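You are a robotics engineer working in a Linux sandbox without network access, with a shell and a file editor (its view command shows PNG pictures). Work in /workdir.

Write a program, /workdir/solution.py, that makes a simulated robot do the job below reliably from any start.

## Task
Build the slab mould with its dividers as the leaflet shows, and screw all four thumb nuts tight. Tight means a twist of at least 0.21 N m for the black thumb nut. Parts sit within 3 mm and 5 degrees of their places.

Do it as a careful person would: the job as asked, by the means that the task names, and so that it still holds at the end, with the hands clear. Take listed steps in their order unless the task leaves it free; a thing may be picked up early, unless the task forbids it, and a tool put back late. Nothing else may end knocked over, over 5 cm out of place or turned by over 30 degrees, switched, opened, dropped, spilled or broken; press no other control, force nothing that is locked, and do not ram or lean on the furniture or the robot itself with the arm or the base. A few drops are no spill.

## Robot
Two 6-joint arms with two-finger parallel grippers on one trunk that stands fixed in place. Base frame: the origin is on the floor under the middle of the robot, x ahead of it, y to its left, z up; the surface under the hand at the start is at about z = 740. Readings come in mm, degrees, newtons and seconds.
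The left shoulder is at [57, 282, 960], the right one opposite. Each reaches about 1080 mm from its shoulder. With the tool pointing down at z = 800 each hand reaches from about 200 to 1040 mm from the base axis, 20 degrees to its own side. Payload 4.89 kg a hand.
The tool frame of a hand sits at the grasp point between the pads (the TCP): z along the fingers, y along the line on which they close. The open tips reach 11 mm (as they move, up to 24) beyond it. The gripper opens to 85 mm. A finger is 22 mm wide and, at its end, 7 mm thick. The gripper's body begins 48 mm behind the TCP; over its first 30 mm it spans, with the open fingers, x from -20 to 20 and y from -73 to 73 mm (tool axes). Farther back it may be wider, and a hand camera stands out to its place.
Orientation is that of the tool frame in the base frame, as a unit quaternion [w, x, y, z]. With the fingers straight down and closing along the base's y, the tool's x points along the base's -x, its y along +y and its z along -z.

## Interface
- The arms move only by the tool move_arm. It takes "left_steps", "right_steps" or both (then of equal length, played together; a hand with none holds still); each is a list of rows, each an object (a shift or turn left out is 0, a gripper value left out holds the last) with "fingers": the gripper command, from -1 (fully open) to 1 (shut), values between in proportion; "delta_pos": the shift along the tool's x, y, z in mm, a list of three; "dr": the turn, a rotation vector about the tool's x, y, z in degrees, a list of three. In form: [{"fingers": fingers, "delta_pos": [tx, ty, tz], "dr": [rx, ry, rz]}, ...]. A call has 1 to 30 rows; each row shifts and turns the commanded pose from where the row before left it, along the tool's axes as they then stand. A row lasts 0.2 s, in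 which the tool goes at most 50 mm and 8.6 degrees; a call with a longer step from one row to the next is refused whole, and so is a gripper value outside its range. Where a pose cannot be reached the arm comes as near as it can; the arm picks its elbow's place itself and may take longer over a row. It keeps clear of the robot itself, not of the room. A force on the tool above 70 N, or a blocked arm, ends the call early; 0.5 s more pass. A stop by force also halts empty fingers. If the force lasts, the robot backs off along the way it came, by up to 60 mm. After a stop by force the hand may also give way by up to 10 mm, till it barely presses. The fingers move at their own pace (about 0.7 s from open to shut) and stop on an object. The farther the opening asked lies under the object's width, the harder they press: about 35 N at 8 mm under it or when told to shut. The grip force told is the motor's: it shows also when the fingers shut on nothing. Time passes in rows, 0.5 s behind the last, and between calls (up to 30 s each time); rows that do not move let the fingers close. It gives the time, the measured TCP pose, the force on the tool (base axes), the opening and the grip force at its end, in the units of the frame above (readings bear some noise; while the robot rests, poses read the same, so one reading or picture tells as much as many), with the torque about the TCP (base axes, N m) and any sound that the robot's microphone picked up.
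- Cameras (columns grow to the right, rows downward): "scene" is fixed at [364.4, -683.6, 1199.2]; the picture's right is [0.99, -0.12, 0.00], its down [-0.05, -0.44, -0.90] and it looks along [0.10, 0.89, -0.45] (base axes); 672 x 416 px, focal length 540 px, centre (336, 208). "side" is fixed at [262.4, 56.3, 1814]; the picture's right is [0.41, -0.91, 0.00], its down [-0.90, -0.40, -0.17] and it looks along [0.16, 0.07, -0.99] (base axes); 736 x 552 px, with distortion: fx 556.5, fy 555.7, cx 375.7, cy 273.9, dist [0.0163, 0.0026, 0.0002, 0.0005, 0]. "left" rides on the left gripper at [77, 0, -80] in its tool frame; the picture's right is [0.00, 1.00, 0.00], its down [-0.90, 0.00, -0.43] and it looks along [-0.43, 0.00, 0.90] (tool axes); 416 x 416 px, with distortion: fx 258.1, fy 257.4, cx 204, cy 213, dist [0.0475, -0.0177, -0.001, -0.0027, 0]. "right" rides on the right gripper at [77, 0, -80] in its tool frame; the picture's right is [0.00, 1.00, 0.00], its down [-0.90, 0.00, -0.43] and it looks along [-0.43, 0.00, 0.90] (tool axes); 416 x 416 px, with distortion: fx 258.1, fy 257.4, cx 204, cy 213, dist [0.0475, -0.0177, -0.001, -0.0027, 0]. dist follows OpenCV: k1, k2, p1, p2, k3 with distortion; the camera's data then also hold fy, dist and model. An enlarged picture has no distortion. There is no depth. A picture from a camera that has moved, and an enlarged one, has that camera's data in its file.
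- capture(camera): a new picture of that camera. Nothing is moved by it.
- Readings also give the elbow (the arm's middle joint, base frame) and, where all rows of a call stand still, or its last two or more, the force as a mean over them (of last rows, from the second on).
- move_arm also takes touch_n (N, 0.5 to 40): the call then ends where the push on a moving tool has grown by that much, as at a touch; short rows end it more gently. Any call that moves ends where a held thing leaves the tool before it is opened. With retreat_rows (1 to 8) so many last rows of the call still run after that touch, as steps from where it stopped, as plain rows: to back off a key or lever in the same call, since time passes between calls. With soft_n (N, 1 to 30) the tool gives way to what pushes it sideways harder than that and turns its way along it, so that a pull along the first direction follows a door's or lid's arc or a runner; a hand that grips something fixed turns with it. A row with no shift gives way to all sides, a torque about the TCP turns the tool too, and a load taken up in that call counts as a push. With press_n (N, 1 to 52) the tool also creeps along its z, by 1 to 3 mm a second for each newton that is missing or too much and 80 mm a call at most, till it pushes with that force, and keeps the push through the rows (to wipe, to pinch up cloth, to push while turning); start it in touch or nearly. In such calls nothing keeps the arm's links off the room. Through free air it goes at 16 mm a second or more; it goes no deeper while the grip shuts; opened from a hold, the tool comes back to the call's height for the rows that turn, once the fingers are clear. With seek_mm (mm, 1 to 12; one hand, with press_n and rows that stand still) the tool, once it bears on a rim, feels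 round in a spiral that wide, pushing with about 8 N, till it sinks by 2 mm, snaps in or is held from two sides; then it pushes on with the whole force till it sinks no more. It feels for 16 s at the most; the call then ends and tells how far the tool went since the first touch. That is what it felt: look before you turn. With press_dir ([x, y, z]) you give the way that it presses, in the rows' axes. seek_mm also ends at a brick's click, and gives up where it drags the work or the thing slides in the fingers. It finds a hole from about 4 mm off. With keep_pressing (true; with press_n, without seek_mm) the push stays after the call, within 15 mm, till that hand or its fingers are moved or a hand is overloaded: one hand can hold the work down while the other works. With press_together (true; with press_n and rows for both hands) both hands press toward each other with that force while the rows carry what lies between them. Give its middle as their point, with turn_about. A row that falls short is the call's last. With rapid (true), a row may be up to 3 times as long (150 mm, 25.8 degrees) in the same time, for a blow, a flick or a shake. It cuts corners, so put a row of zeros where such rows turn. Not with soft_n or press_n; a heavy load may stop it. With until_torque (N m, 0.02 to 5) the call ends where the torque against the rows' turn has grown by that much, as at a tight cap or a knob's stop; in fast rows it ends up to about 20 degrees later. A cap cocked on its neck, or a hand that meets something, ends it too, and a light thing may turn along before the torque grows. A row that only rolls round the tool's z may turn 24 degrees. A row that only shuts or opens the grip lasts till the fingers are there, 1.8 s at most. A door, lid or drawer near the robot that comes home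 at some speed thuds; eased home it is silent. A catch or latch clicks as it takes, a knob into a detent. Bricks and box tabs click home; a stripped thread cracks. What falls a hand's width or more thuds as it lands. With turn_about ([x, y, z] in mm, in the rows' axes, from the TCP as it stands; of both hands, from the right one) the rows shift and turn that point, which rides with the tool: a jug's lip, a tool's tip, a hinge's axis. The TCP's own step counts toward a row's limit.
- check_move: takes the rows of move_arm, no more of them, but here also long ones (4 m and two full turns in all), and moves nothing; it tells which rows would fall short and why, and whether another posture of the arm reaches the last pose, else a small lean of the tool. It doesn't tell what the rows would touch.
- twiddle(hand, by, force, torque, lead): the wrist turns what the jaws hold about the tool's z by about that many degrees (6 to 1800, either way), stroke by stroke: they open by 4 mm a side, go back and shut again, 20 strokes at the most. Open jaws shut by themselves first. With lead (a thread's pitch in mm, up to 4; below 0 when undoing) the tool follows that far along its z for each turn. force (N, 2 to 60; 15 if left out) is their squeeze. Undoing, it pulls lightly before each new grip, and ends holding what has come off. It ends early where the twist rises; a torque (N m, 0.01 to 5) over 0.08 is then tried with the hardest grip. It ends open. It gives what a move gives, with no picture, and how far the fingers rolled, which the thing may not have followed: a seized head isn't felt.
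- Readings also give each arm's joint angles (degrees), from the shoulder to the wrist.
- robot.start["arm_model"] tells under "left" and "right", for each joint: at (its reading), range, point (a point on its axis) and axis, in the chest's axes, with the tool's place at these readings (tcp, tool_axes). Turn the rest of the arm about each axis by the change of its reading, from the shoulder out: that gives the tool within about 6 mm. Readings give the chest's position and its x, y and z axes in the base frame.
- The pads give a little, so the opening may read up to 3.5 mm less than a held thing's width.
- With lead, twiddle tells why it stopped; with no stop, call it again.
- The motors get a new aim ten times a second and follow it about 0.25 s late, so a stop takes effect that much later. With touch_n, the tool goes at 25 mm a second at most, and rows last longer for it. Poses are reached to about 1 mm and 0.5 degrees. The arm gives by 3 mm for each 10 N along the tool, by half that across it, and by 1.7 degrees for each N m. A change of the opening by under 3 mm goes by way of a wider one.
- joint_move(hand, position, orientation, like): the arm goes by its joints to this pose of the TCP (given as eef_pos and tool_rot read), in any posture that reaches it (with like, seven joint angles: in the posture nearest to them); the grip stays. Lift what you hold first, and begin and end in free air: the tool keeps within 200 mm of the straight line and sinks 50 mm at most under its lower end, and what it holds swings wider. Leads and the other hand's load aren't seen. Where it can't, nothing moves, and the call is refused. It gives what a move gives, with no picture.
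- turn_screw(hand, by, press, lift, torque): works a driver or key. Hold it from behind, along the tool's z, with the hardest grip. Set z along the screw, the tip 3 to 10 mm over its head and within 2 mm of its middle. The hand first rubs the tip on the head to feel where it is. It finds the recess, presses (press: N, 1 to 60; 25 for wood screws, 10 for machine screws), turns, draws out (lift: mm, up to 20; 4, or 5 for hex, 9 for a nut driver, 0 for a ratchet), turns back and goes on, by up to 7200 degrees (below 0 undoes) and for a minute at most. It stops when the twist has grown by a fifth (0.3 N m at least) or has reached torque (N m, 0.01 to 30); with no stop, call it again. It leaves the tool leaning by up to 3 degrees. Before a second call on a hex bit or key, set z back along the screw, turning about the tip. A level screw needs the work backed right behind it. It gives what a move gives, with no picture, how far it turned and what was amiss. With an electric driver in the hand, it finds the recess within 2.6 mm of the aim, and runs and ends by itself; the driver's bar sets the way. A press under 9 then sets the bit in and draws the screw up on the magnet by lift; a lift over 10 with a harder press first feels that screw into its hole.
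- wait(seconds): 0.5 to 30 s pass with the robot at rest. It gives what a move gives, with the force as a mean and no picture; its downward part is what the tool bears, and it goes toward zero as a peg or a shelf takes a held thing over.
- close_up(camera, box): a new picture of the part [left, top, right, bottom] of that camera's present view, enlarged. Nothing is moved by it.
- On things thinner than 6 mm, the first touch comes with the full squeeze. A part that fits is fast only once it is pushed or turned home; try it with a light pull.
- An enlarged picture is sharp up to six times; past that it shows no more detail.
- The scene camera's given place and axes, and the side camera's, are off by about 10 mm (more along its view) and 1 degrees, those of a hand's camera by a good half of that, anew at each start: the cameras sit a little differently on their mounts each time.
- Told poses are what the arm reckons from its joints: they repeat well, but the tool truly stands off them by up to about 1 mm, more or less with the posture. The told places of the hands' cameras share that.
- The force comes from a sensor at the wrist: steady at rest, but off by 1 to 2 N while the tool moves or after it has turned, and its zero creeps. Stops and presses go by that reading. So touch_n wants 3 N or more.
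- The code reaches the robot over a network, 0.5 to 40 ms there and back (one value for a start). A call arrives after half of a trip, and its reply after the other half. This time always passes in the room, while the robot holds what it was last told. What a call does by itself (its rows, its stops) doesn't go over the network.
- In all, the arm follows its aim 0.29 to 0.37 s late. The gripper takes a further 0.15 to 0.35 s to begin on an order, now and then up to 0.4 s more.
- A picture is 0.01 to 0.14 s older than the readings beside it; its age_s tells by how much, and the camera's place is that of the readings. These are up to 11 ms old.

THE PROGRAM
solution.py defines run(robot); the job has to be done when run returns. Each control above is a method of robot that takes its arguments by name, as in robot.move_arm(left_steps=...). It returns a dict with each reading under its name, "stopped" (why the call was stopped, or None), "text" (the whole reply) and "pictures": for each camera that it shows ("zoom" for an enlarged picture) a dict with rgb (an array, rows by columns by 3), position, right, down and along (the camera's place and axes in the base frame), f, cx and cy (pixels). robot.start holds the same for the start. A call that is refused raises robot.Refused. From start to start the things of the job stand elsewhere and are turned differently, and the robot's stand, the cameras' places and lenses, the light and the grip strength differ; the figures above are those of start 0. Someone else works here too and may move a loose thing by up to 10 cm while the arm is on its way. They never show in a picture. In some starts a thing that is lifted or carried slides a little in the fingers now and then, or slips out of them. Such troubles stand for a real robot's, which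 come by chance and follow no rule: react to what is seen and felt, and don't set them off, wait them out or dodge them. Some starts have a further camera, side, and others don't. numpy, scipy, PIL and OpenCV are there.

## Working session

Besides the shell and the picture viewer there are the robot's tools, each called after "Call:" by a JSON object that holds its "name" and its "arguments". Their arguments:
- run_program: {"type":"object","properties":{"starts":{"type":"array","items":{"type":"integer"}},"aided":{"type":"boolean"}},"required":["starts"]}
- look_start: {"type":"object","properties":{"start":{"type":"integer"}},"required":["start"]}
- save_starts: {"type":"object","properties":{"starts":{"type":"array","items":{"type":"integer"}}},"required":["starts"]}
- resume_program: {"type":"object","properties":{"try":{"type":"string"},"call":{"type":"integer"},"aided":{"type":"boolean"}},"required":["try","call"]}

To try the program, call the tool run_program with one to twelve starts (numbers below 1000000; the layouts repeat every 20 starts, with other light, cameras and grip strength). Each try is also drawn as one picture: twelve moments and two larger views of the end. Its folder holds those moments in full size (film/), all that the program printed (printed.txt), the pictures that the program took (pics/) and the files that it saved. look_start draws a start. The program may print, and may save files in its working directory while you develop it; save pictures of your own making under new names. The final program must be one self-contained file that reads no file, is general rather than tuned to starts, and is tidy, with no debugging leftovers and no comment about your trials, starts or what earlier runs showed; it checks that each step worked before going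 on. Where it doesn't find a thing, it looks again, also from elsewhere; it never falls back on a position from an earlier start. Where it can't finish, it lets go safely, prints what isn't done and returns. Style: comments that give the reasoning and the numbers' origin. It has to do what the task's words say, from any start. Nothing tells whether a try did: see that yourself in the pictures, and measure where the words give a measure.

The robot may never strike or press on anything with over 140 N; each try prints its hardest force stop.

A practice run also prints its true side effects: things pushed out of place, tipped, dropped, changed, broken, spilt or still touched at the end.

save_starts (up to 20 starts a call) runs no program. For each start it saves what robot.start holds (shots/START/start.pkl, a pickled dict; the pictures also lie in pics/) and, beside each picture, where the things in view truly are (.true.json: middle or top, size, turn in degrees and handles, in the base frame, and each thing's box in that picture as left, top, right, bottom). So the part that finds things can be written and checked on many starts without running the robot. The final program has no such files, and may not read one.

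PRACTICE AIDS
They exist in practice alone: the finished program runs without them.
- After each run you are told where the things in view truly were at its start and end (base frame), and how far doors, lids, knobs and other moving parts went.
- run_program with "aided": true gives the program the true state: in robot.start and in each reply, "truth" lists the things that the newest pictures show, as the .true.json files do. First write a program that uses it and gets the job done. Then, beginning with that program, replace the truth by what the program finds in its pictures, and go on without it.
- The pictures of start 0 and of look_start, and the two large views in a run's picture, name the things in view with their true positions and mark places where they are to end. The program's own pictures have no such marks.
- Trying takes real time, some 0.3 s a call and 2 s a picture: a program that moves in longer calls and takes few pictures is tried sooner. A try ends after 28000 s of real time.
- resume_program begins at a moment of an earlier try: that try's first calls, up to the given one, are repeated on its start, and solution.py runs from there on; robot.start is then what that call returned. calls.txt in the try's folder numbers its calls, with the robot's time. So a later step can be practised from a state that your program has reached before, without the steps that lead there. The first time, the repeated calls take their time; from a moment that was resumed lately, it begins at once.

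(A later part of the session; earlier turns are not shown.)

Call:
{"name": "run_program", "arguments": {"starts": [0,2,3,4,6,8], "aided": true}}

```text
start 0: the program ran to its end; ended at 177 s after 162 calls; force stops 0; side effects: slab side is still touched; slab side is still touched; picture: runs/027_start0/film.png
truly, at the start (base frame, mm): mould base middle [525.0, 164.0, 782.0], turned -91.0 degrees; long mould wall middle [553.0, 572.0, 762.0], turned 15.0 degrees; short mould wall middle [438.0, 408.0, 762.0], turned -94.0 degrees; long divider middle [478.0, -209.0, 783.0], turned 0.0 degrees; dark batten middle [355.0, 190.0, 747.0], turned 1.0 degrees; long mould wall middle [437.0, 464.0, 762.0], turned 0.0 degrees; short mould wall middle [477.0, 352.0, 762.0], turned 96.0 degrees; long divider middle [478.0, -245.0, 783.0], turned 0.0 degrees; dark batten middle [295.0, 257.0, 747.0], turned 179.0 degrees; short divider middle [478.0, -65.0, 783.0], turned 0.0 degrees; short divider middle [478.0, -101.0, 783.0], turned 0.0 degrees; short divider middle [478.0, -137.0, 783.0], turned 0.0 degrees; short divider middle [478.0, -173.0, 783.0], turned 0.0 degrees; black thumb nut middle [640.0, -114.0, 749.0], turned -38.0 degrees; black thumb nut middle [306.0, 79.0, 749.0], turned -176.0 degrees; black thumb nut middle [337.0, -116.0, 749.0], turned -6.0 degrees
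truly, at the end (base frame, mm): mould base middle [525.0, 164.0, 782.0], turned -91.0 degrees; long mould wall middle [559.0, 554.0, 785.0], turned 15.0 degrees; short mould wall middle [438.0, 408.0, 762.0], turned -94.0 degrees; long divider middle [478.0, -209.0, 783.0], turned 0.0 degrees; dark batten middle [355.0, 190.0, 747.0], turned 1.0 degrees; long mould wall middle [438.0, 463.0, 763.0], turned 0.0 degrees; short mould wall middle [477.0, 352.0, 762.0], turned 96.0 degrees; long divider middle [478.0, -245.0, 783.0], turned 0.0 degrees; dark batten middle [295.0, 257.0, 747.0], turned 179.0 degrees; short divider middle [478.0, -65.0, 783.0], turned 0.0 degrees; short divider middle [478.0, -101.0, 783.0], turned 0.0 degrees; short divider middle [478.0, -137.0, 783.0], turned 0.0 degrees; short divider middle [478.0, -173.0, 783.0], turned 0.0 degrees; black thumb nut middle [640.0, -114.0, 749.0], turned -38.0 degrees; black thumb nut middle [306.0, 79.0, 749.0], turned -176.0 degrees; black thumb nut middle [337.0, -116.0, 749.0], turned -6.0 degrees
^^^^^^^^^^^^^^^^^^^^^^^^
  File "<string>", line 17, in <module>
  File "solution.py", line 700, in go
    raise Trouble(f"the {self.side} arm cannot reach {np.round(goals[-1][:3, 3])}")
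<run_path>.Trouble: the left arm cannot reach [560. 545. 788.]

start 2: the program ran to its end; ended at 621 s after 350 calls; force stops 0; side effects: slab long is still touched; picture: runs/027_start2/film.png
truly, at the start (base frame, mm): mould base middle [633.0, 91.0, 782.0], turned -99.0 degrees; long mould wall middle [697.0, 396.0, 762.0], turned 179.0 degrees; short mould wall middle [612.0, 304.0, 762.0], turned -86.0 degrees; long divider middle [648.0, -265.0, 783.0], turned -7.0 degrees; dark batten middle [469.0, 195.0, 747.0], turned -4.0 degrees; long mould wall middle [712.0, 520.0, 762.0], turned -9.0 degrees; short mould wall middle [465.0, 449.0, 762.0], turned 160.0 degrees; long divider middle [644.0, -301.0, 783.0], turned -7.0 degrees; dark batten middle [411.0, 236.0, 747.0], turned 179.0 degrees; short divider middle [665.0, -122.0, 783.0], turned -7.0 degrees; short divider middle [661.0, -158.0, 783.0], turned -7.0 degrees; short divider middle [657.0, -194.0, 783.0], turned -7.0 degrees; short divider middle [653.0, -229.0, 783.0], turned -7.0 degrees; black thumb nut middle [450.0, -150.0, 749.0], turned 72.0 degrees; black thumb nut middle [426.0, -88.0, 749.0], turned -149.0 degrees; black thumb nut middle [428.0, -7.0, 749.0], turned 115.0 degrees
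truly, at the end (base frame, mm): mould base middle [633.0, 91.0, 782.0], turned -99.0 degrees; long mould wall middle [697.0, 396.0, 762.0], turned 179.0 degrees; short mould wall middle [612.0, 304.0, 762.0], turned -86.0 degrees; long divider middle [648.0, -265.0, 783.0], turned -7.0 degrees; dark batten middle [469.0, 195.0, 747.0], turned -4.0 degrees; long mould wall middle [712.0, 520.0, 762.0], turned -9.0 degrees; short mould wall middle [465.0, 449.0, 762.0], turned 160.0 degrees; long divider middle [613.0, 99.0, 783.0], turned 71.0 degrees; dark batten middle [411.0, 236.0, 747.0], turned 179.0 degrees; short divider middle [665.0, -122.0, 783.0], turned -7.0 degrees; short divider middle [661.0, -158.0, 783.0], turned -7.0 degrees; short divider middle [657.0, -194.0, 783.0], turned -7.0 degrees; short divider middle [653.0, -229.0, 783.0], turned -7.0 degrees; black thumb nut middle [450.0, -150.0, 749.0], turned 72.0 degrees; black thumb nut middle [426.0, -88.0, 749.0], turned -149.0 degrees; black thumb nut middle [428.0, -7.0, 749.0], turned 115.0 degrees
Trying again: the long divider is not to be seen in the other hand
Trying again: the long divider is not to be seen in the other hand
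Trying again: the long divider is not to be seen in the other hand

start 3: the program ran to its end; ended at 353 s after 249 calls; force stops 0; side effects: slab cross is still touched; picture: runs/027_start3/film.png
truly, at the start (base frame, mm): mould base middle [533.0, 97.0, 782.0], turned -80.0 degrees; long mould wall middle [534.0, 489.0, 762.0], turned 14.0 degrees; short mould wall middle [543.0, 348.0, 762.0], turned 79.0 degrees; long divider middle [532.0, -270.0, 783.0], turned -3.0 degrees; dark batten middle [374.0, 157.0, 747.0], turned 0.0 degrees; long mould wall middle [487.0, 411.0, 762.0], turned -3.0 degrees; short mould wall middle [488.0, 290.0, 762.0], turned -90.0 degrees; long divider middle [530.0, -306.0, 783.0], turned -3.0 degrees; dark batten middle [306.0, 173.0, 747.0], turned 8.0 degrees; short divider middle [540.0, -127.0, 783.0], turned -3.0 degrees; short divider middle [538.0, -163.0, 783.0], turned -3.0 degrees; short divider middle [536.0, -199.0, 783.0], turned -3.0 degrees; short divider middle [534.0, -235.0, 783.0], turned -3.0 degrees; black thumb nut middle [329.0, -87.0, 749.0], turned -138.0 degrees; black thumb nut middle [337.0, -342.0, 749.0], turned 107.0 degrees; black thumb nut middle [384.0, -173.0, 749.0], turned 52.0 degrees
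truly, at the end (base frame, mm): mould base middle [533.0, 97.0, 782.0], turned -80.0 degrees; long mould wall middle [534.0, 489.0, 762.0], turned 14.0 degrees; short mould wall middle [543.0, 348.0, 762.0], turned 79.0 degrees; long divider middle [532.0, -270.0, 783.0], turned -3.0 degrees; dark batten middle [374.0, 157.0, 747.0], turned 0.0 degrees; long mould wall middle [487.0, 411.0, 762.0], turned -3.0 degrees; short mould wall middle [488.0, 290.0, 762.0], turned -90.0 degrees; long divider middle [530.0, -306.0, 783.0], turned -3.0 degrees; dark batten middle [306.0, 173.0, 747.0], turned 8.0 degrees; short divider middle [540.0, -127.0, 783.0], turned -3.0 degrees; short divider middle [538.0, -163.0, 783.0], turned -3.0 degrees; short divider middle [536.0, -199.0, 783.0], turned -3.0 degrees; short divider middle [544.0, 32.0, 901.0], turned 10.0 degrees; black thumb nut middle [329.0, -87.0, 749.0], turned -138.0 degrees; black thumb nut middle [337.0, -342.0, 749.0], turned 107.0 degrees; black thumb nut middle [384.0, -173.0, 749.0], turned 52.0 degrees

start 4: the program ran to its end; ended at 385 s after 263 calls; force stops 0; side effects: slab end is still touched; picture: runs/027_start4/film.png
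truly, at the start (base frame, mm): mould base middle [596.0, 69.0, 782.0], turned -93.0 degrees; long mould wall middle [556.0, 412.0, 762.0], turned -2.0 degrees; short mould wall middle [559.0, 304.0, 762.0], turned -99.0 degrees; long divider middle [515.0, -261.0, 783.0], turned 2.0 degrees; dark batten middle [436.0, 120.0, 747.0], turned 6.0 degrees; long mould wall middle [567.0, 356.0, 762.0], turned -2.0 degrees; short mould wall middle [517.0, 253.0, 762.0], turned -90.0 degrees; long divider middle [516.0, -297.0, 783.0], turned 2.0 degrees; dark batten middle [342.0, 181.0, 747.0], turned -7.0 degrees; short divider middle [511.0, -117.0, 783.0], turned 2.0 degrees; short divider middle [512.0, -153.0, 783.0], turned 2.0 degrees; short divider middle [513.0, -189.0, 783.0], turned 2.0 degrees; short divider middle [514.0, -225.0, 783.0], turned 2.0 degrees; black thumb nut middle [362.0, 31.0, 749.0], turned -92.0 degrees; black thumb nut middle [382.0, -57.0, 749.0], turned -88.0 degrees; black thumb nut middle [413.0, 301.0, 749.0], turned -150.0 degrees
truly, at the end (base frame, mm): mould base middle [596.0, 69.0, 782.0], turned -93.0 degrees; long mould wall middle [556.0, 412.0, 762.0], turned -2.0 degrees; short mould wall middle [591.0, -46.0, 893.0], turned 87.0 degrees; long divider middle [515.0, -261.0, 783.0], turned 2.0 degrees; dark batten middle [436.0, 120.0, 747.0], turned 6.0 degrees; long mould wall middle [567.0, 356.0, 762.0], turned -2.0 degrees; short mould wall middle [517.0, 253.0, 762.0], turned -90.0 degrees; long divider middle [516.0, -297.0, 783.0], turned 2.0 degrees; dark batten middle [342.0, 181.0, 747.0], turned -7.0 degrees; short divider middle [511.0, -117.0, 783.0], turned 2.0 degrees; short divider middle [512.0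, -153.0, 783.0], turned 2.0 degrees; short divider middle [513.0, -189.0, 783.0], turned 2.0 degrees; short divider middle [514.0, -225.0, 783.0], turned 2.0 degrees; black thumb nut middle [362.0, 31.0, 749.0], turned -92.0 degrees; black thumb nut middle [382.0, -57.0, 749.0], turned -88.0 degrees; black thumb nut middle [413.0, 301.0, 749.0], turned -150.0 degrees

start 6: the program ran to its end; ended at 417 s after 262 calls; force stops 0; side effects: slab long is still touched; picture: runs/027_start6/film.png
truly, at the start (base frame, mm): mould base middle [535.0, 30.0, 782.0], turned -97.0 degrees; long mould wall middle [431.0, 459.0, 762.0], turned 17.0 degrees; short mould wall middle [550.0, 311.0, 762.0], turned -79.0 degrees; long divider middle [536.0, -331.0, 783.0], turned -9.0 degrees; dark batten middle [358.0, 213.0, 747.0], turned -9.0 degrees; long mould wall middle [599.0, 370.0, 762.0], turned -1.0 degrees; short mould wall middle [562.0, 226.0, 762.0], turned -88.0 degrees; long divider middle [531.0, -367.0, 783.0], turned -9.0 degrees; dark batten middle [286.0, 86.0, 747.0], turned -3.0 degrees; short divider middle [558.0, -189.0, 783.0], turned -9.0 degrees; short divider middle [553.0, -224.0, 783.0], turned -9.0 degrees; short divider middle [547.0, -260.0, 783.0], turned -9.0 degrees; short divider middle [542.0, -296.0, 783.0], turned -9.0 degrees; black thumb nut middle [357.0, -84.0, 749.0], turned -84.0 degrees; black thumb nut middle [408.0, -263.0, 749.0], turned 122.0 degrees; black thumb nut middle [428.0, 247.0, 749.0], turned -41.0 degrees
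truly, at the end (base frame, mm): mould base middle [535.0, 30.0, 782.0], turned -97.0 degrees; long mould wall middle [431.0, 459.0, 762.0], turned 17.0 degrees; short mould wall middle [550.0, 311.0, 762.0], turned -79.0 degrees; long divider middle [536.0, -331.0, 783.0], turned -9.0 degrees; dark batten middle [358.0, 213.0, 747.0], turned -9.0 degrees; long mould wall middle [599.0, 370.0, 762.0], turned -1.0 degrees; short mould wall middle [562.0, 226.0, 762.0], turned -88.0 degrees; long divider middle [561.0, 25.0, 904.0], turned -97.0 degrees; dark batten middle [286.0, 86.0, 747.0], turned -3.0 degrees; short divider middle [558.0, -189.0, 783.0], turned -9.0 degrees; short divider middle [553.0, -224.0, 783.0], turned -9.0 degrees; short divider middle [547.0, -260.0, 783.0], turned -9.0 degrees; short divider middle [542.0, -296.0, 783.0], turned -9.0 degrees; black thumb nut middle [357.0, -84.0, 749.0], turned -84.0 degrees; black thumb nut middle [408.0, -263.0, 749.0], turned 122.0 degrees; black thumb nut middle [428.0, 247.0, 749.0], turned -41.0 degrees

start 8: the program ran to its end; ended at 276 s after 209 calls; force stops 0; side effects: slab end is still touched; picture: runs/027_start8/film.png
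truly, at the start (base frame, mm): mould base middle [511.0, 65.0, 782.0], turned -90.0 degrees; long mould wall middle [507.0, 533.0, 762.0], turned -171.0 degrees; short mould wall middle [485.0, 356.0, 762.0], turned 83.0 degrees; long divider middle [491.0, -285.0, 783.0], turned -3.0 degrees; dark batten middle [369.0, 188.0, 747.0], turned -3.0 degrees; long mould wall middle [493.0, 443.0, 762.0], turned 9.0 degrees; short mould wall middle [492.0, 283.0, 762.0], turned -105.0 degrees; long divider middle [489.0, -321.0, 783.0], turned -3.0 degrees; dark batten middle [300.0, 170.0, 747.0], turned -10.0 degrees; short divider middle [500.0, -141.0, 783.0], turned -3.0 degrees; short divider middle [498.0, -177.0, 783.0], turned -3.0 degrees; short divider middle [496.0, -213.0, 783.0], turned -3.0 degrees; short divider middle [493.0, -249.0, 783.0], turned -3.0 degrees; black thumb nut middle [311.0, -35.0, 749.0], turned -147.0 degrees; black thumb nut middle [273.0, -136.0, 749.0], turned 26.0 degrees; black thumb nut middle [343.0, -118.0, 749.0], turned -26.0 degrees
truly, at the end (base frame, mm): mould base middle [511.0, 65.0, 782.0], turned -90.0 degrees; long mould wall middle [507.0, 533.0, 762.0], turned -171.0 degrees; short mould wall middle [510.0, -50.0, 894.0], turned 90.0 degrees; long divider middle [491.0, -285.0, 783.0], turned -3.0 degrees; dark batten middle [369.0, 188.0, 747.0], turned -3.0 degrees; long mould wall middle [493.0, 443.0, 762.0], turned 9.0 degrees; short mould wall middle [490.0, 282.0, 762.0], turned -106.0 degrees; long divider middle [489.0, -321.0, 783.0], turned -3.0 degrees; dark batten middle [300.0, 170.0, 747.0], turned -10.0 degrees; short divider middle [500.0, -141.0, 783.0], turned -3.0 degrees; short divider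 middle [498.0, -177.0, 783.0], turned -3.0 degrees; short divider middle [496.0, -213.0, 783.0], turned -3.0 degrees; short divider middle [493.0, -249.0, 783.0], turned -3.0 degrees; black thumb nut middle [311.0, -35.0, 749.0], turned -147.0 degrees; black thumb nut middle [273.0, -136.0, 749.0], turned 26.0 degrees; black thumb nut middle [343.0, -118.0, 749.0], turned -26.0 degrees
```

```bash
cd /workdir; for d in runs/027_*; do echo "## $d"; sed -n '/LAID/,$p' $d/log.txt | grep -v "^stopped\|align\|saved" | cut -c1-200 | head -24; done
```

```text
## runs/027_start0
## runs/027_start2
LAID long divider liner
!!TRUE new place long divider [615.0, 97.0, 759.0] yaw 71.0 tilt 90 call 167 t 213.2
guesses fallen long divider [(0.85, 614.0, 97.0, 743.0), (0.89, 614.0, 97.0, 763.0), (0.79, 617.0, 97.0, 791.0)]
inspect fallen long divider [614.00 97.00 763.41 | 72.00 0.00 0.00] -> [613.50 95.00 763.41 | 72.00 0.00 0.00] [0.48, 0.93, 0.73, 0.4]
  fits [614.16 98.01 759.05 | 71.25 0.00 0.00] along 0.99 across 1.00 g -0.00 [(np.float64(0.99), np.float64(1.0), 759), (np.float64(0.99), np.float64(1.0), 759), (np.float64(0.99), np.float64(1.0), 7
  bare {(-1, -1): 1.0, (-1, 1): 0.9901234567901235, (1, -1): 1.0, (1, 1): 1.0}
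== fallen long divider left [614.16 98.01 759.05 | 71.25 0.00 0.00] [-55.00 0.00 6.18 | 180.00 0.00 0.00]
  sight [0.00 -0.48 -0.00 | -0.00 0.00 0.00] 0.95 0.93 g 0.20 gap 62.1
  in hand [-55.31 0.48 -16.34 | 180.00 0.09 0.00]
  TRUE in hand [-55.1   0.1 -16.8  45. ] zext 48.0 call 213
  sight [-0.18 -1.33 0.00 | 0.08 0.00 -0.00] 0.00 0.95 g -0.00 gap 12.0
!! failure: the long divider is not to be seen in the other hand
missed by [1.70 0.78 -1.20 | -0.34 0.23 -0.00]
inspect fallen long divider [614.16 98.01 759.05 | 71.25 0.00 0.00] -> [613.66 99.01 763.41 | 70.00 0.00 0.00] [0.45, 0.93, 0.72, 0.38]
  fits [613.61 98.91 759.11 | 70.84 0.00 0.00] along 0.99 across 1.00 g -0.00 [(np.float64(0.99), np.float64(1.0), 759), (np.float64(0.99), np.float64(1.0), 759), (np.float64(0.99), np.float64(1.0), 7
  bare {(-1, -1): 1.0, (-1, 1): 0.9555555555555556, (1, -1): 1.0, (1, 1): 1.0}
== fallen long divider left [613.61 98.91 759.11 | 70.84 0.00 0.00] [-55.00 0.00 6.18 | 180.00 0.00 0.00]
  sight [-0.41 -0.20 0.00 | 0.00 0.00 0.00] 0.95 0.87 g 0.26 gap 62.1
  in hand [-54.92 0.20 -16.25 | 180.00 0.07 0.00]
missed by [0.03 1.63 0.85 | -0.04 0.28 0.31]
  TRUE in hand [-53.9  -0.6 -16.3  45. ] zext 49.0 call 263
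  sight [-0.66 -1.38 0.00 | -0.01 0.00 0.00] 0.25 0.95 g 0.00 gap 12.0
!! failure: the long divider is not to be seen in the other hand
missed by [1.20 0.18 -1.50 | -0.46 -0.00 -0.11]
## runs/027_start3
LAID short divider liner
!!TRUE new place short divider [541.0, 83.0, 759.0] yaw 30.0 tilt 90 call 168 t 202.3
guesses fallen short divider [(0.72, 548.0, 88.0, 745.0), (0.93, 542.0, 82.0, 765.0)]
inspect fallen short divider [542.00 82.00 764.52 | 28.00 0.00 0.00] -> [540.00 81.50 764.52 | 30.00 0.00 0.00] [0.81, 0.92, 0.77, 0.44]
  fits [541.36 83.17 759.76 | -149.58 0.00 0.00] along 0.99 across 0.98 g -0.00 [(np.float64(0.34), np.float64(0.97), 759), (np.float64(0.34), np.float64(0.98), 759), (np.float64(0.33), np.float64(0.9
  bare {(-1, -1): 1.0, (-1, 1): 0.7432098765432099, (1, -1): 1.0, (1, 1): 1.0}
== draw aside -25.0
!!TRUE new place short divider [528.0, 105.0, 759.0] yaw 30.0 tilt 90 call 204 t 275.3
inspect fallen short divider [541.36 83.17 759.76 | -149.58 0.00 0.00] -> [527.36 103.67 764.52 | 30.00 0.00 0.00] [0.67, 0.8, 0.64, 0.31]
inspect fallen short divider [527.36 103.67 764.52 | 30.00 0.00 0.00] -> [525.36 103.17 764.52 | 30.00 0.00 0.00] [0.85, 0.95, 0.78, 0.46]
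  fits [527.98 104.87 759.78 | -149.57 0.00 0.00] along 0.99 across 1.00 g -0.00 [(np.float64(0.34), np.float64(0.98), 759), (np.float64(0.34), np.float64(0.97), 759), (np.float64(0.34), np.float64(0.
  bare {(-1, -1): 1.0, (-1, 1): 1.0, (1, -1): 0.8419753086419753, (1, 1): 1.0}
== fallen short divider left [527.98 104.87 759.78 | -149.57 0.00 0.00] [-55.00 0.00 6.18 | 180.00 0.00 0.00]
missed by [-1.60 0.86 -0.50 | 0.23 -0.23 -0.23]
missed by [-1.13 0.06 -2.12 | -0.30 -0.06 0.22]
  sight [0.12 -0.12 -0.00 | -0.00 0.00 -0.00] 0.95 0.96 g 0.13 gap 62.1
  in hand [-55.11 0.12 -16.05 | 180.00 0.03 0.00]
missed by [-1.96 1.02 -0.61 | 0.04 0.12 -0.20]
  TRUE in hand [-55.4   0.7 -19.6  45. ] zext 52.0 call 234
  sight [1.39 2.51 0.00 | 3.07 0.00 0.00] 1.00 1.00 g 0.00 gap 11.5
  sight [-0.71 0.72 0.00 | -0.00 0.00 0.00] 1.00 0.88 g 0.00 gap 4.5
  in hand [-0.12 0.72 4.25 | 0.00 0.11 0.00]
missed by [1.30 0.66 -1.40 | -0.11 -0.11 -0.11]
FINAL in_hand [-0.12 0.72 4.25 | 0.00 0.11 0.00]
## runs/027_start4
LAID short wall liner
!!TRUE new place short mould wall [588.0, 92.0, 764.0] yaw 107.0 tilt 90 call 169 t 198.2
guesses fallen short wall [(0.62, 587.0, 91.0, 756.0), (0.66, 584.0, 94.0, 776.0), (0.45, 581.0, 103.0, 804.0), (0.61, 608.0, 118.0, 832.0)]
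missed by [-2.02 0.39 -0.45 | -0.16 0.35 0.05]
inspect fallen short wall [584.00 94.00 775.80 | 16.00 0.00 0.00] -> [589.50 92.00 755.80 | 16.00 0.00 0.00] [0.64, 0.58, 0.49, 0.36]
  fits [589.51 92.39 768.31 | 16.35 0.00 0.00] along 0.80 across 0.97 g -0.00 [(np.float64(0.0), np.float64(0.5), 736), (np.float64(0.8), np.float64(0.97), 768), (np.float64(0.67), np.float64(0.97), 7
  bare {(-1, -1): 1.0, (-1, 1): 0.7851851851851852, (1, -1): 1.0, (1, 1): 1.0}
== fallen short wall right [589.51 92.39 768.31 | 16.35 0.00 0.00] [55.00 0.00 9.95 | 0.00 0.00 0.00]
missed by [2.90 -0.60 -2.30 | 0.46 -0.23 0.11]
missed by [1.93 -1.27 0.50 | -0.37 0.00 0.00]
  sight [-3.00 0.28 0.00 | 0.00 0.00 0.00] 0.00 0.88 g 0.59 gap 45.2
  in hand [-55.35 0.28 -10.19 | 0.00 0.00 0.00]
  TRUE in hand [-56.3   0.8 -14.1  45. ] zext 43.0 call 209
  sight [-1.12 -3.32 0.00 | 0.21 0.00 0.00] 1.00 0.89 g -0.26 gap 23.2
  sight [-0.37 0.11 -0.00 | 0.00 0.00 -0.00] 1.00 0.91 g -0.18 gap 15.2
  in hand [0.46 0.11 8.13 | 0.00 0.14 0.00]
missed by [1.90 -0.60 -1.70 | -0.00 -0.11 0.23]
guesses short wall [(0.9, 518.0, 252.0, 785.0), (0.39, 432.0, 144.0, 785.0), (0.29, 344.0, 164.0, 785.0)]
inspect short wall [596.22 69.03 802.08 | 87.08 0.00 0.00] -> [597.22 65.53 802.08 | 88.00 0.00 0.00] [0.79]
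  fits [596.55 68.58 800.05 | -93.12 0.00 0.00] along 1.00 across 0.97 g -0.00 [(np.float64(0.19), np.float64(0.94), 791), (np.float64(1.0), np.float64(0.97), 800)]
== right short wall left t 337.0 grip [0.00 0.00 -8.00 | 0.00 0.00 0.00]
  guide [680.77 67.68 802.08 | 87.11 0.00 0.00] along 0.25 across 0.34 g -0.24
mould [596.29 69.58 757.08 | 87.09 0.00 0.00] along 1.00 across 1.00 g 0.07
  refound False [0.48 0.28 0.00 | -0.02 0.00 0.00]
## runs/027_start6
LAID long divider table
!!TRUE new place long divider [522.0, -501.0, 742.0] yaw -9.0 tilt 90 call 165 t 192.2
guesses fallen long divider [(0.92, 521.0, -503.0, 744.0), (0.92, 521.0, -497.0, 764.0), (0.72, 521.0, -488.0, 792.0), (0.53, 521.0, -479.0, 820.0)]
inspect fallen long divider [521.00 -503.00 744.34 | 170.00 0.00 0.00] -> [522.00 -502.00 745.42 | 170.00 0.00 0.00] [0.89, 0.84, 0.57]
  fits [522.17 -502.68 743.98 | 170.54 0.00 0.00] along 0.99 across 1.00 g -0.00 [(np.float64(0.99), np.float64(1.0), 744), (np.float64(0.99), np.float64(1.0), 744), (np.float64(0.99), np.float64(1.0)
  bare {(-1, -1): 1.0, (-1, 1): 1.0, (1, -1): 1.0, (1, 1): 1.0}
== draw aside 25.0
!!TRUE new place long divider [518.0, -526.0, 742.0] yaw -9.0 tilt 90 call 200 t 277.5
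inspect fallen long divider [522.17 -502.68 743.98 | 170.54 0.00 0.00] -> [520.17 -527.18 745.42 | 170.00 0.00 0.00] [0.72, 0.69, 0.44]
inspect fallen long divider [520.17 -527.18 745.42 | 170.00 0.00 0.00] -> [518.17 -527.68 745.42 | 170.00 0.00 0.00] [0.87, 0.84, 0.55]
  fits [518.14 -527.55 743.97 | 170.53 0.00 0.00] along 1.00 across 1.00 g -0.00 [(np.float64(1.0), np.float64(1.0), 744), (np.float64(1.0), np.float64(1.0), 744), (np.float64(1.0), np.float64(1.0), 7
  bare {(-1, -1): 1.0, (-1, 1): 1.0, (1, -1): 1.0, (1, 1): 1.0}
== draw aside 25.0
!!TRUE new place long divider [514.0, -551.0, 742.0] yaw -9.0 tilt 90 call 219 t 325.8
inspect fallen long divider [518.14 -527.55 743.97 | 170.53 0.00 0.00] -> [516.14 -552.05 745.42 | 170.00 0.00 0.00] [0.71, 0.69, 0.43]
inspect fallen long divider [516.14 -552.05 745.42 | 170.00 0.00 0.00] -> [514.14 -552.55 745.42 | 170.00 0.00 0.00] [0.86, 0.84, 0.56]
  fits [514.10 -552.55 744.05 | 170.51 0.00 0.00] along 0.99 across 1.00 g -0.00 [(np.float64(0.99), np.float64(1.0), 744), (np.float64(0.99), np.float64(1.0), 744), (np.float64(0.99), np.float64(1.0)
  bare {(-1, -1): 1.0, (-1, 1): 1.0, (1, -1): 1.0, (1, 1): 1.0}
== fallen long divider right [514.10 -552.55 744.05 | 170.51 0.00 0.00] [55.00 0.00 6.18 | 0.00 0.00 0.00]
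  sight [0.52 -0.80 0.00 | -0.00 0.00 -0.00] 0.95 1.00 g 0.07 gap 62.0
  in hand [-55.13 -0.80 -14.85 | 0.00 0.21 0.00]
missed by [-1.46 -1.96 -0.38 | -0.26 0.28 -0.06]
  TRUE in hand [-54.9   0.4 -16.8  45. ] zext 48.0 call 247
  sight [-3.90 0.80 0.00 | -0.04 0.00 0.00] 1.00 0.95 g 0.00 gap 12.0
## runs/027_start8
LAID short wall own2
!!TRUE new place short mould wall [488.0, 368.0, 762.0] yaw 85.0 tilt 0 call 167 t 193.4
guesses fallen short wall []
guesses short wall [(0.94, 492.0, 280.0, 786.0), (0.88, 490.0, 368.0, 786.0), (0.55, 566.0, 452.0, 786.0)]
inspect short wall [490.00 368.00 784.28 | 176.00 0.00 0.00] -> [485.00 367.50 784.28 | 176.00 0.00 0.00] [0.99, 0.04, -0.56]
  fits [487.37 367.25 782.06 | -4.97 0.00 0.00] along 1.00 across 1.00 g -0.00 [(np.float64(0.38), np.float64(0.94), 782), (np.float64(1.0), np.float64(1.0), 782)]
== right short wall left t 242.1 grip [0.00 0.00 -8.00 | 0.00 0.00 0.00]
  guide [593.75 66.86 801.28 | 90.16 0.00 0.00] along 0.14 across 0.45 g -0.59
mould [510.03 64.88 756.28 | 90.20 0.00 0.00] along 1.00 across 1.00 g -0.10
  refound False [0.25 0.06 0.00 | 0.04 0.00 0.00]
  guide [592.91 52.04 801.28 | 90.16 0.00 0.00] along 0.25 across 0.18 g -0.00
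  sight [0.69 0.17 0.00 | -0.10 0.00 0.00] 1.00 1.00 g -0.07 gap 23.8
  sight [0.40 -0.51 0.00 | 0.00 0.00 -0.00] 1.00 1.00 g -0.03 gap 14.8
  in hand [-0.15 -0.51 7.60 | 0.00 0.13 0.00]
FINAL in_hand [-0.15 -0.51 7.60 | 0.00 0.13 0.00]
  TRUE in hand [ -0.2  -0.1 -13.3   0. ] zext 46.0 call 207
  sight [0.41 -0.04 -0.00 | 0.00 0.00 0.00] 1.00 0.80 g -0.04 gap 14.8
  sight [-0.06 -0.25 0.73 | -0.57 -3.16 0.02] 1.00 0.98 g 0.00 gap 14.8
```

```bash
cd /workdir && cat dev/cfg.json && wc -l src/*.py
```

```text
{"exec":"/workdir/dev/x_fallen.py","cap":620}
   97 src/a_geometry.py
   98 src/b_kit.py
  191 src/c_vision.py
  181 src/d_fit.py
  219 src/e_hand.py
  903 src/f_job.py
 1689 total
```

```bash
cd /workdir && cat src/a_geometry.py src/b_kit.py
```

```text
"""Builds the slab mould as its leaflet shows and screws the four thumb nuts tight.

Order of the leaflet: long walls over the studs (grooves inward), short walls into those
grooves (their own grooves inward), long dividers (slots up), short dividers (slots down),
battens over the studs, thumb nuts.

The fits have about a millimetre of play, so all is measured with the hand cameras. Each is
first calibrated on the base's purple liner. A part is then measured in the fingers and its
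seat on the mould with the same camera, so that the errors that remain mostly cancel.

Lengths are in mm, angles in degrees. A pose is a 4 x 4 matrix. A part's frame has its origin
in the middle of its top face, x along it and z up; grooves open toward +y.
"""
import itertools
import math

import cv2
import numpy as np
from scipy.optimize import least_squares
from scipy.spatial.transform import Rotation


class Trouble(Exception):
    """A step did not work; the caller may try it another way."""


class Slipped(Trouble):
    """A part has left the fingers, and may lie anywhere."""


class GiveUp(Exception):
    """There is no further way to try."""


# ---------------------------------------------------------------------------- geometry

def pose(x=0.0, y=0.0, z=0.0, yaw=0.0, pitch=0.0, roll=0.0):
    frame = np.eye(4)
    frame[:3, :3] = Rotation.from_euler("ZYX", [yaw, pitch, roll], degrees=True).as_matrix()
    frame[:3, 3] = x, y, z
    return frame


def angles(frame):
    """Yaw, pitch and roll, as pose() takes them."""
    return Rotation.from_matrix(frame[:3, :3]).as_euler("ZYX", degrees=True)


def yaw_of(frame):
    return math.degrees(math.atan2(frame[1, 0], frame[0, 0]))


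def wrap(angle, period=360.0):
    return (angle + period / 2) % period - period / 2


def inv(frame):
    return np.linalg.inv(frame)


def apply(frame, points):
    return np.asarray(points, float) @ frame[:3, :3].T + frame[:3, 3]


def nudge(step):
    """The pose for a shift (mm) and a rotation vector (degrees), given as six numbers."""
    frame = np.eye(4)
    frame[:3, :3] = Rotation.from_rotvec(step[3:], degrees=True).as_matrix()
    frame[:3, 3] = step[:3]
    return frame


def at_height(frame, z):
    frame = frame.copy()
    frame[2, 3] = z
    return frame


def raised(frame, by):
    return at_height(frame, frame[2, 3] + by)


def backed(frame, by):
    """The pose, moved along its own z."""
    return frame @ pose(z=by)


def shifted(frame, x=0.0, y=0.0):
    """The pose, moved along the base's axes."""
    return pose(x, y) @ frame


def apart(a, b):
    """The level distance between two poses."""
    return float(np.linalg.norm(a[:2, 3] - b[:2, 3]))


# ---------------------------------------------------------------------------- the kit
# Sizes are as measured in close-ups of the parts. The mould's frame has its origin in the
# middle of the liner's surface, x along the long walls and z up.

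BASE_SIZE = (296.0, 204.0)
LINER_OVER_TABLE = 17.0
STUD_X, STUD_Y, STUD_TOP = 132.0, 89.0, 67.0
STUD_SHOULDER = 55.0        # where the thread ends and the wider shank begins
THREAD_PITCH = 1.25
WALL_TOP = 45.0
SHORT_WALL_X = 115.5        # middle of the long walls' 16.2 mm grooves
LONG_DIVIDER_Y = 27.0       # middle of the short walls' 5.2 mm grooves
SHORT_DIVIDER_X = (-66.0, -22.0, 22.0, 66.0)    # the long dividers' 5.2 mm slots
DIVIDER_TOP = 62.0          # their slots are half as deep
CHAMFER = 1.5               # on the dividers' corners and slot mouths


def edge(start, end, z=0.0):
    """Rows of (x, y, z, outward normal x, y) along an edge that has the part on its left.

    Short edges get as many as 8 points, since they alone fix a part's place along its length.
    """
    start, end = np.array(start, float), np.array(end, float)
    length = np.linalg.norm(end - start)
    way = (end - start) / length
    margin = min(1.5, 0.3 * length)     # corners are rounded
    steps = np.linspace(margin, length - margin, max(8, int(length / 1.5)))
    return np.array([[*(start + s * way), z, way[1], -way[0]] for s in steps])


def circle(x, radius, hole=False, count=36):
    turn = np.linspace(0, 2 * math.pi, count, endpoint=False)
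    rim = np.c_[np.cos(turn), np.sin(turn)]
    return np.c_[rim * radius + [x, 0], np.zeros(count), -rim if hole else rim]


def bar(length, width, notches=(), notch_width=0.0, notch_depth=0.0):
    """The outline of a rectangle with notches in its +y side."""
    x, y = length / 2, width / 2
    corners = [(-x, y), (-x, -y), (x, -y), (x, y)]
    for middle in sorted(notches, reverse=True):
        right, left = middle + notch_width / 2, middle - notch_width / 2
        corners += [(right, y), (right, y - notch_depth), (left, y - notch_depth), (left, y)]
    return np.vstack([edge(a, b) for a, b in zip(corners, corners[1:] + corners[:1])])


def divider_top(length):
    """The outline of a 4 mm sheet's top edge, within its bevels; its ends show at the foot of their chamfers."""
    outline = bar(length, 3.7)
    outline[np.abs(outline[:, 3]) > 0.5, 2] = -CHAMFER
    return outline


class Kind:
    """A kind of part.

    rest: the height of its top over the table where it waits. grip_depth: how far the
    fingertips go down its sides. landmark: how far from its middle a groove, hole or end lies;
    seen from straight above, that tells its place whatever its exact height.
    """

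    def __init__(self, name, size, outline, rest, grip_depth, landmark=0.0, grooved=False):
        self.name, self.outline, self.rest, self.grooved = name, outline, rest, grooved
        self.length, self.width, self.height = size
        self.grip_depth, self.landmark = grip_depth, landmark
        self.opening = self.width + 8       # the battens lie as little as 19 mm apart
        self.upright, self.fallen = self, None

    def may_fall(self, slots=(), slots_up=True):
        """Adds the shape that the part has when it lies on its side, with its top edge toward +y."""
        outline = bar(self.length, self.height, slots, 5.2, self.height / 2)
        outline[:, [0, 1, 3, 4]] *= 1 if slots_up else -1
        # At that grip depth the gripper's links still pass over a wall that stands beside it.
        self.fallen = Kind("fallen " + self.name, (self.length, self.height, self.width), outline,
                           rest=self.width, grip_depth=9)
        self.fallen.upright = self


LONG_WALL = Kind("long wall", (292, 20, 45),
                 np.vstack([bar(292, 20, (-SHORT_WALL_X, SHORT_WALL_X), 16.2, 5),
                            circle(-STUD_X, 4.8, True), circle(STUD_X, 4.8, True)]),
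                 rest=45, grip_depth=32, landmark=SHORT_WALL_X, grooved=True)
SHORT_WALL = Kind("short wall", (167, 15, 45), bar(167, 15, (-LONG_DIVIDER_Y, LONG_DIVIDER_Y), 5.2, 4),
                  rest=45, grip_depth=32, landmark=75.5, grooved=True)
LONG_DIVIDER = Kind("long divider", (223, 4, 62), divider_top(223), rest=74, grip_depth=28, landmark=103.5)
SHORT_DIVIDER = Kind("short divider", (157, 4, 62), divider_top(157), rest=74, grip_depth=28, landmark=70.5)
BATTEN = Kind("batten", (204, 28, 14),
              np.vstack([bar(204, 28), circle(-STUD_Y, 4.9, True), circle(STUD_Y, 4.9, True)]),
              rest=14, grip_depth=11, landmark=STUD_Y)
NUT = Kind("thumb nut", (29, 29, 18), np.vstack([circle(0, 13.5, count=60), circle(0, 4.3, True)]),
           rest=18, grip_depth=12)
LINER_OUTLINE = bar(214, 156)
LONG_WALL.may_fall()
SHORT_WALL.may_fall()
LONG_DIVIDER.may_fall(SHORT_DIVIDER_X)
SHORT_DIVIDER.may_fall((-LONG_DIVIDER_Y, LONG_DIVIDER_Y), slots_up=False)
```

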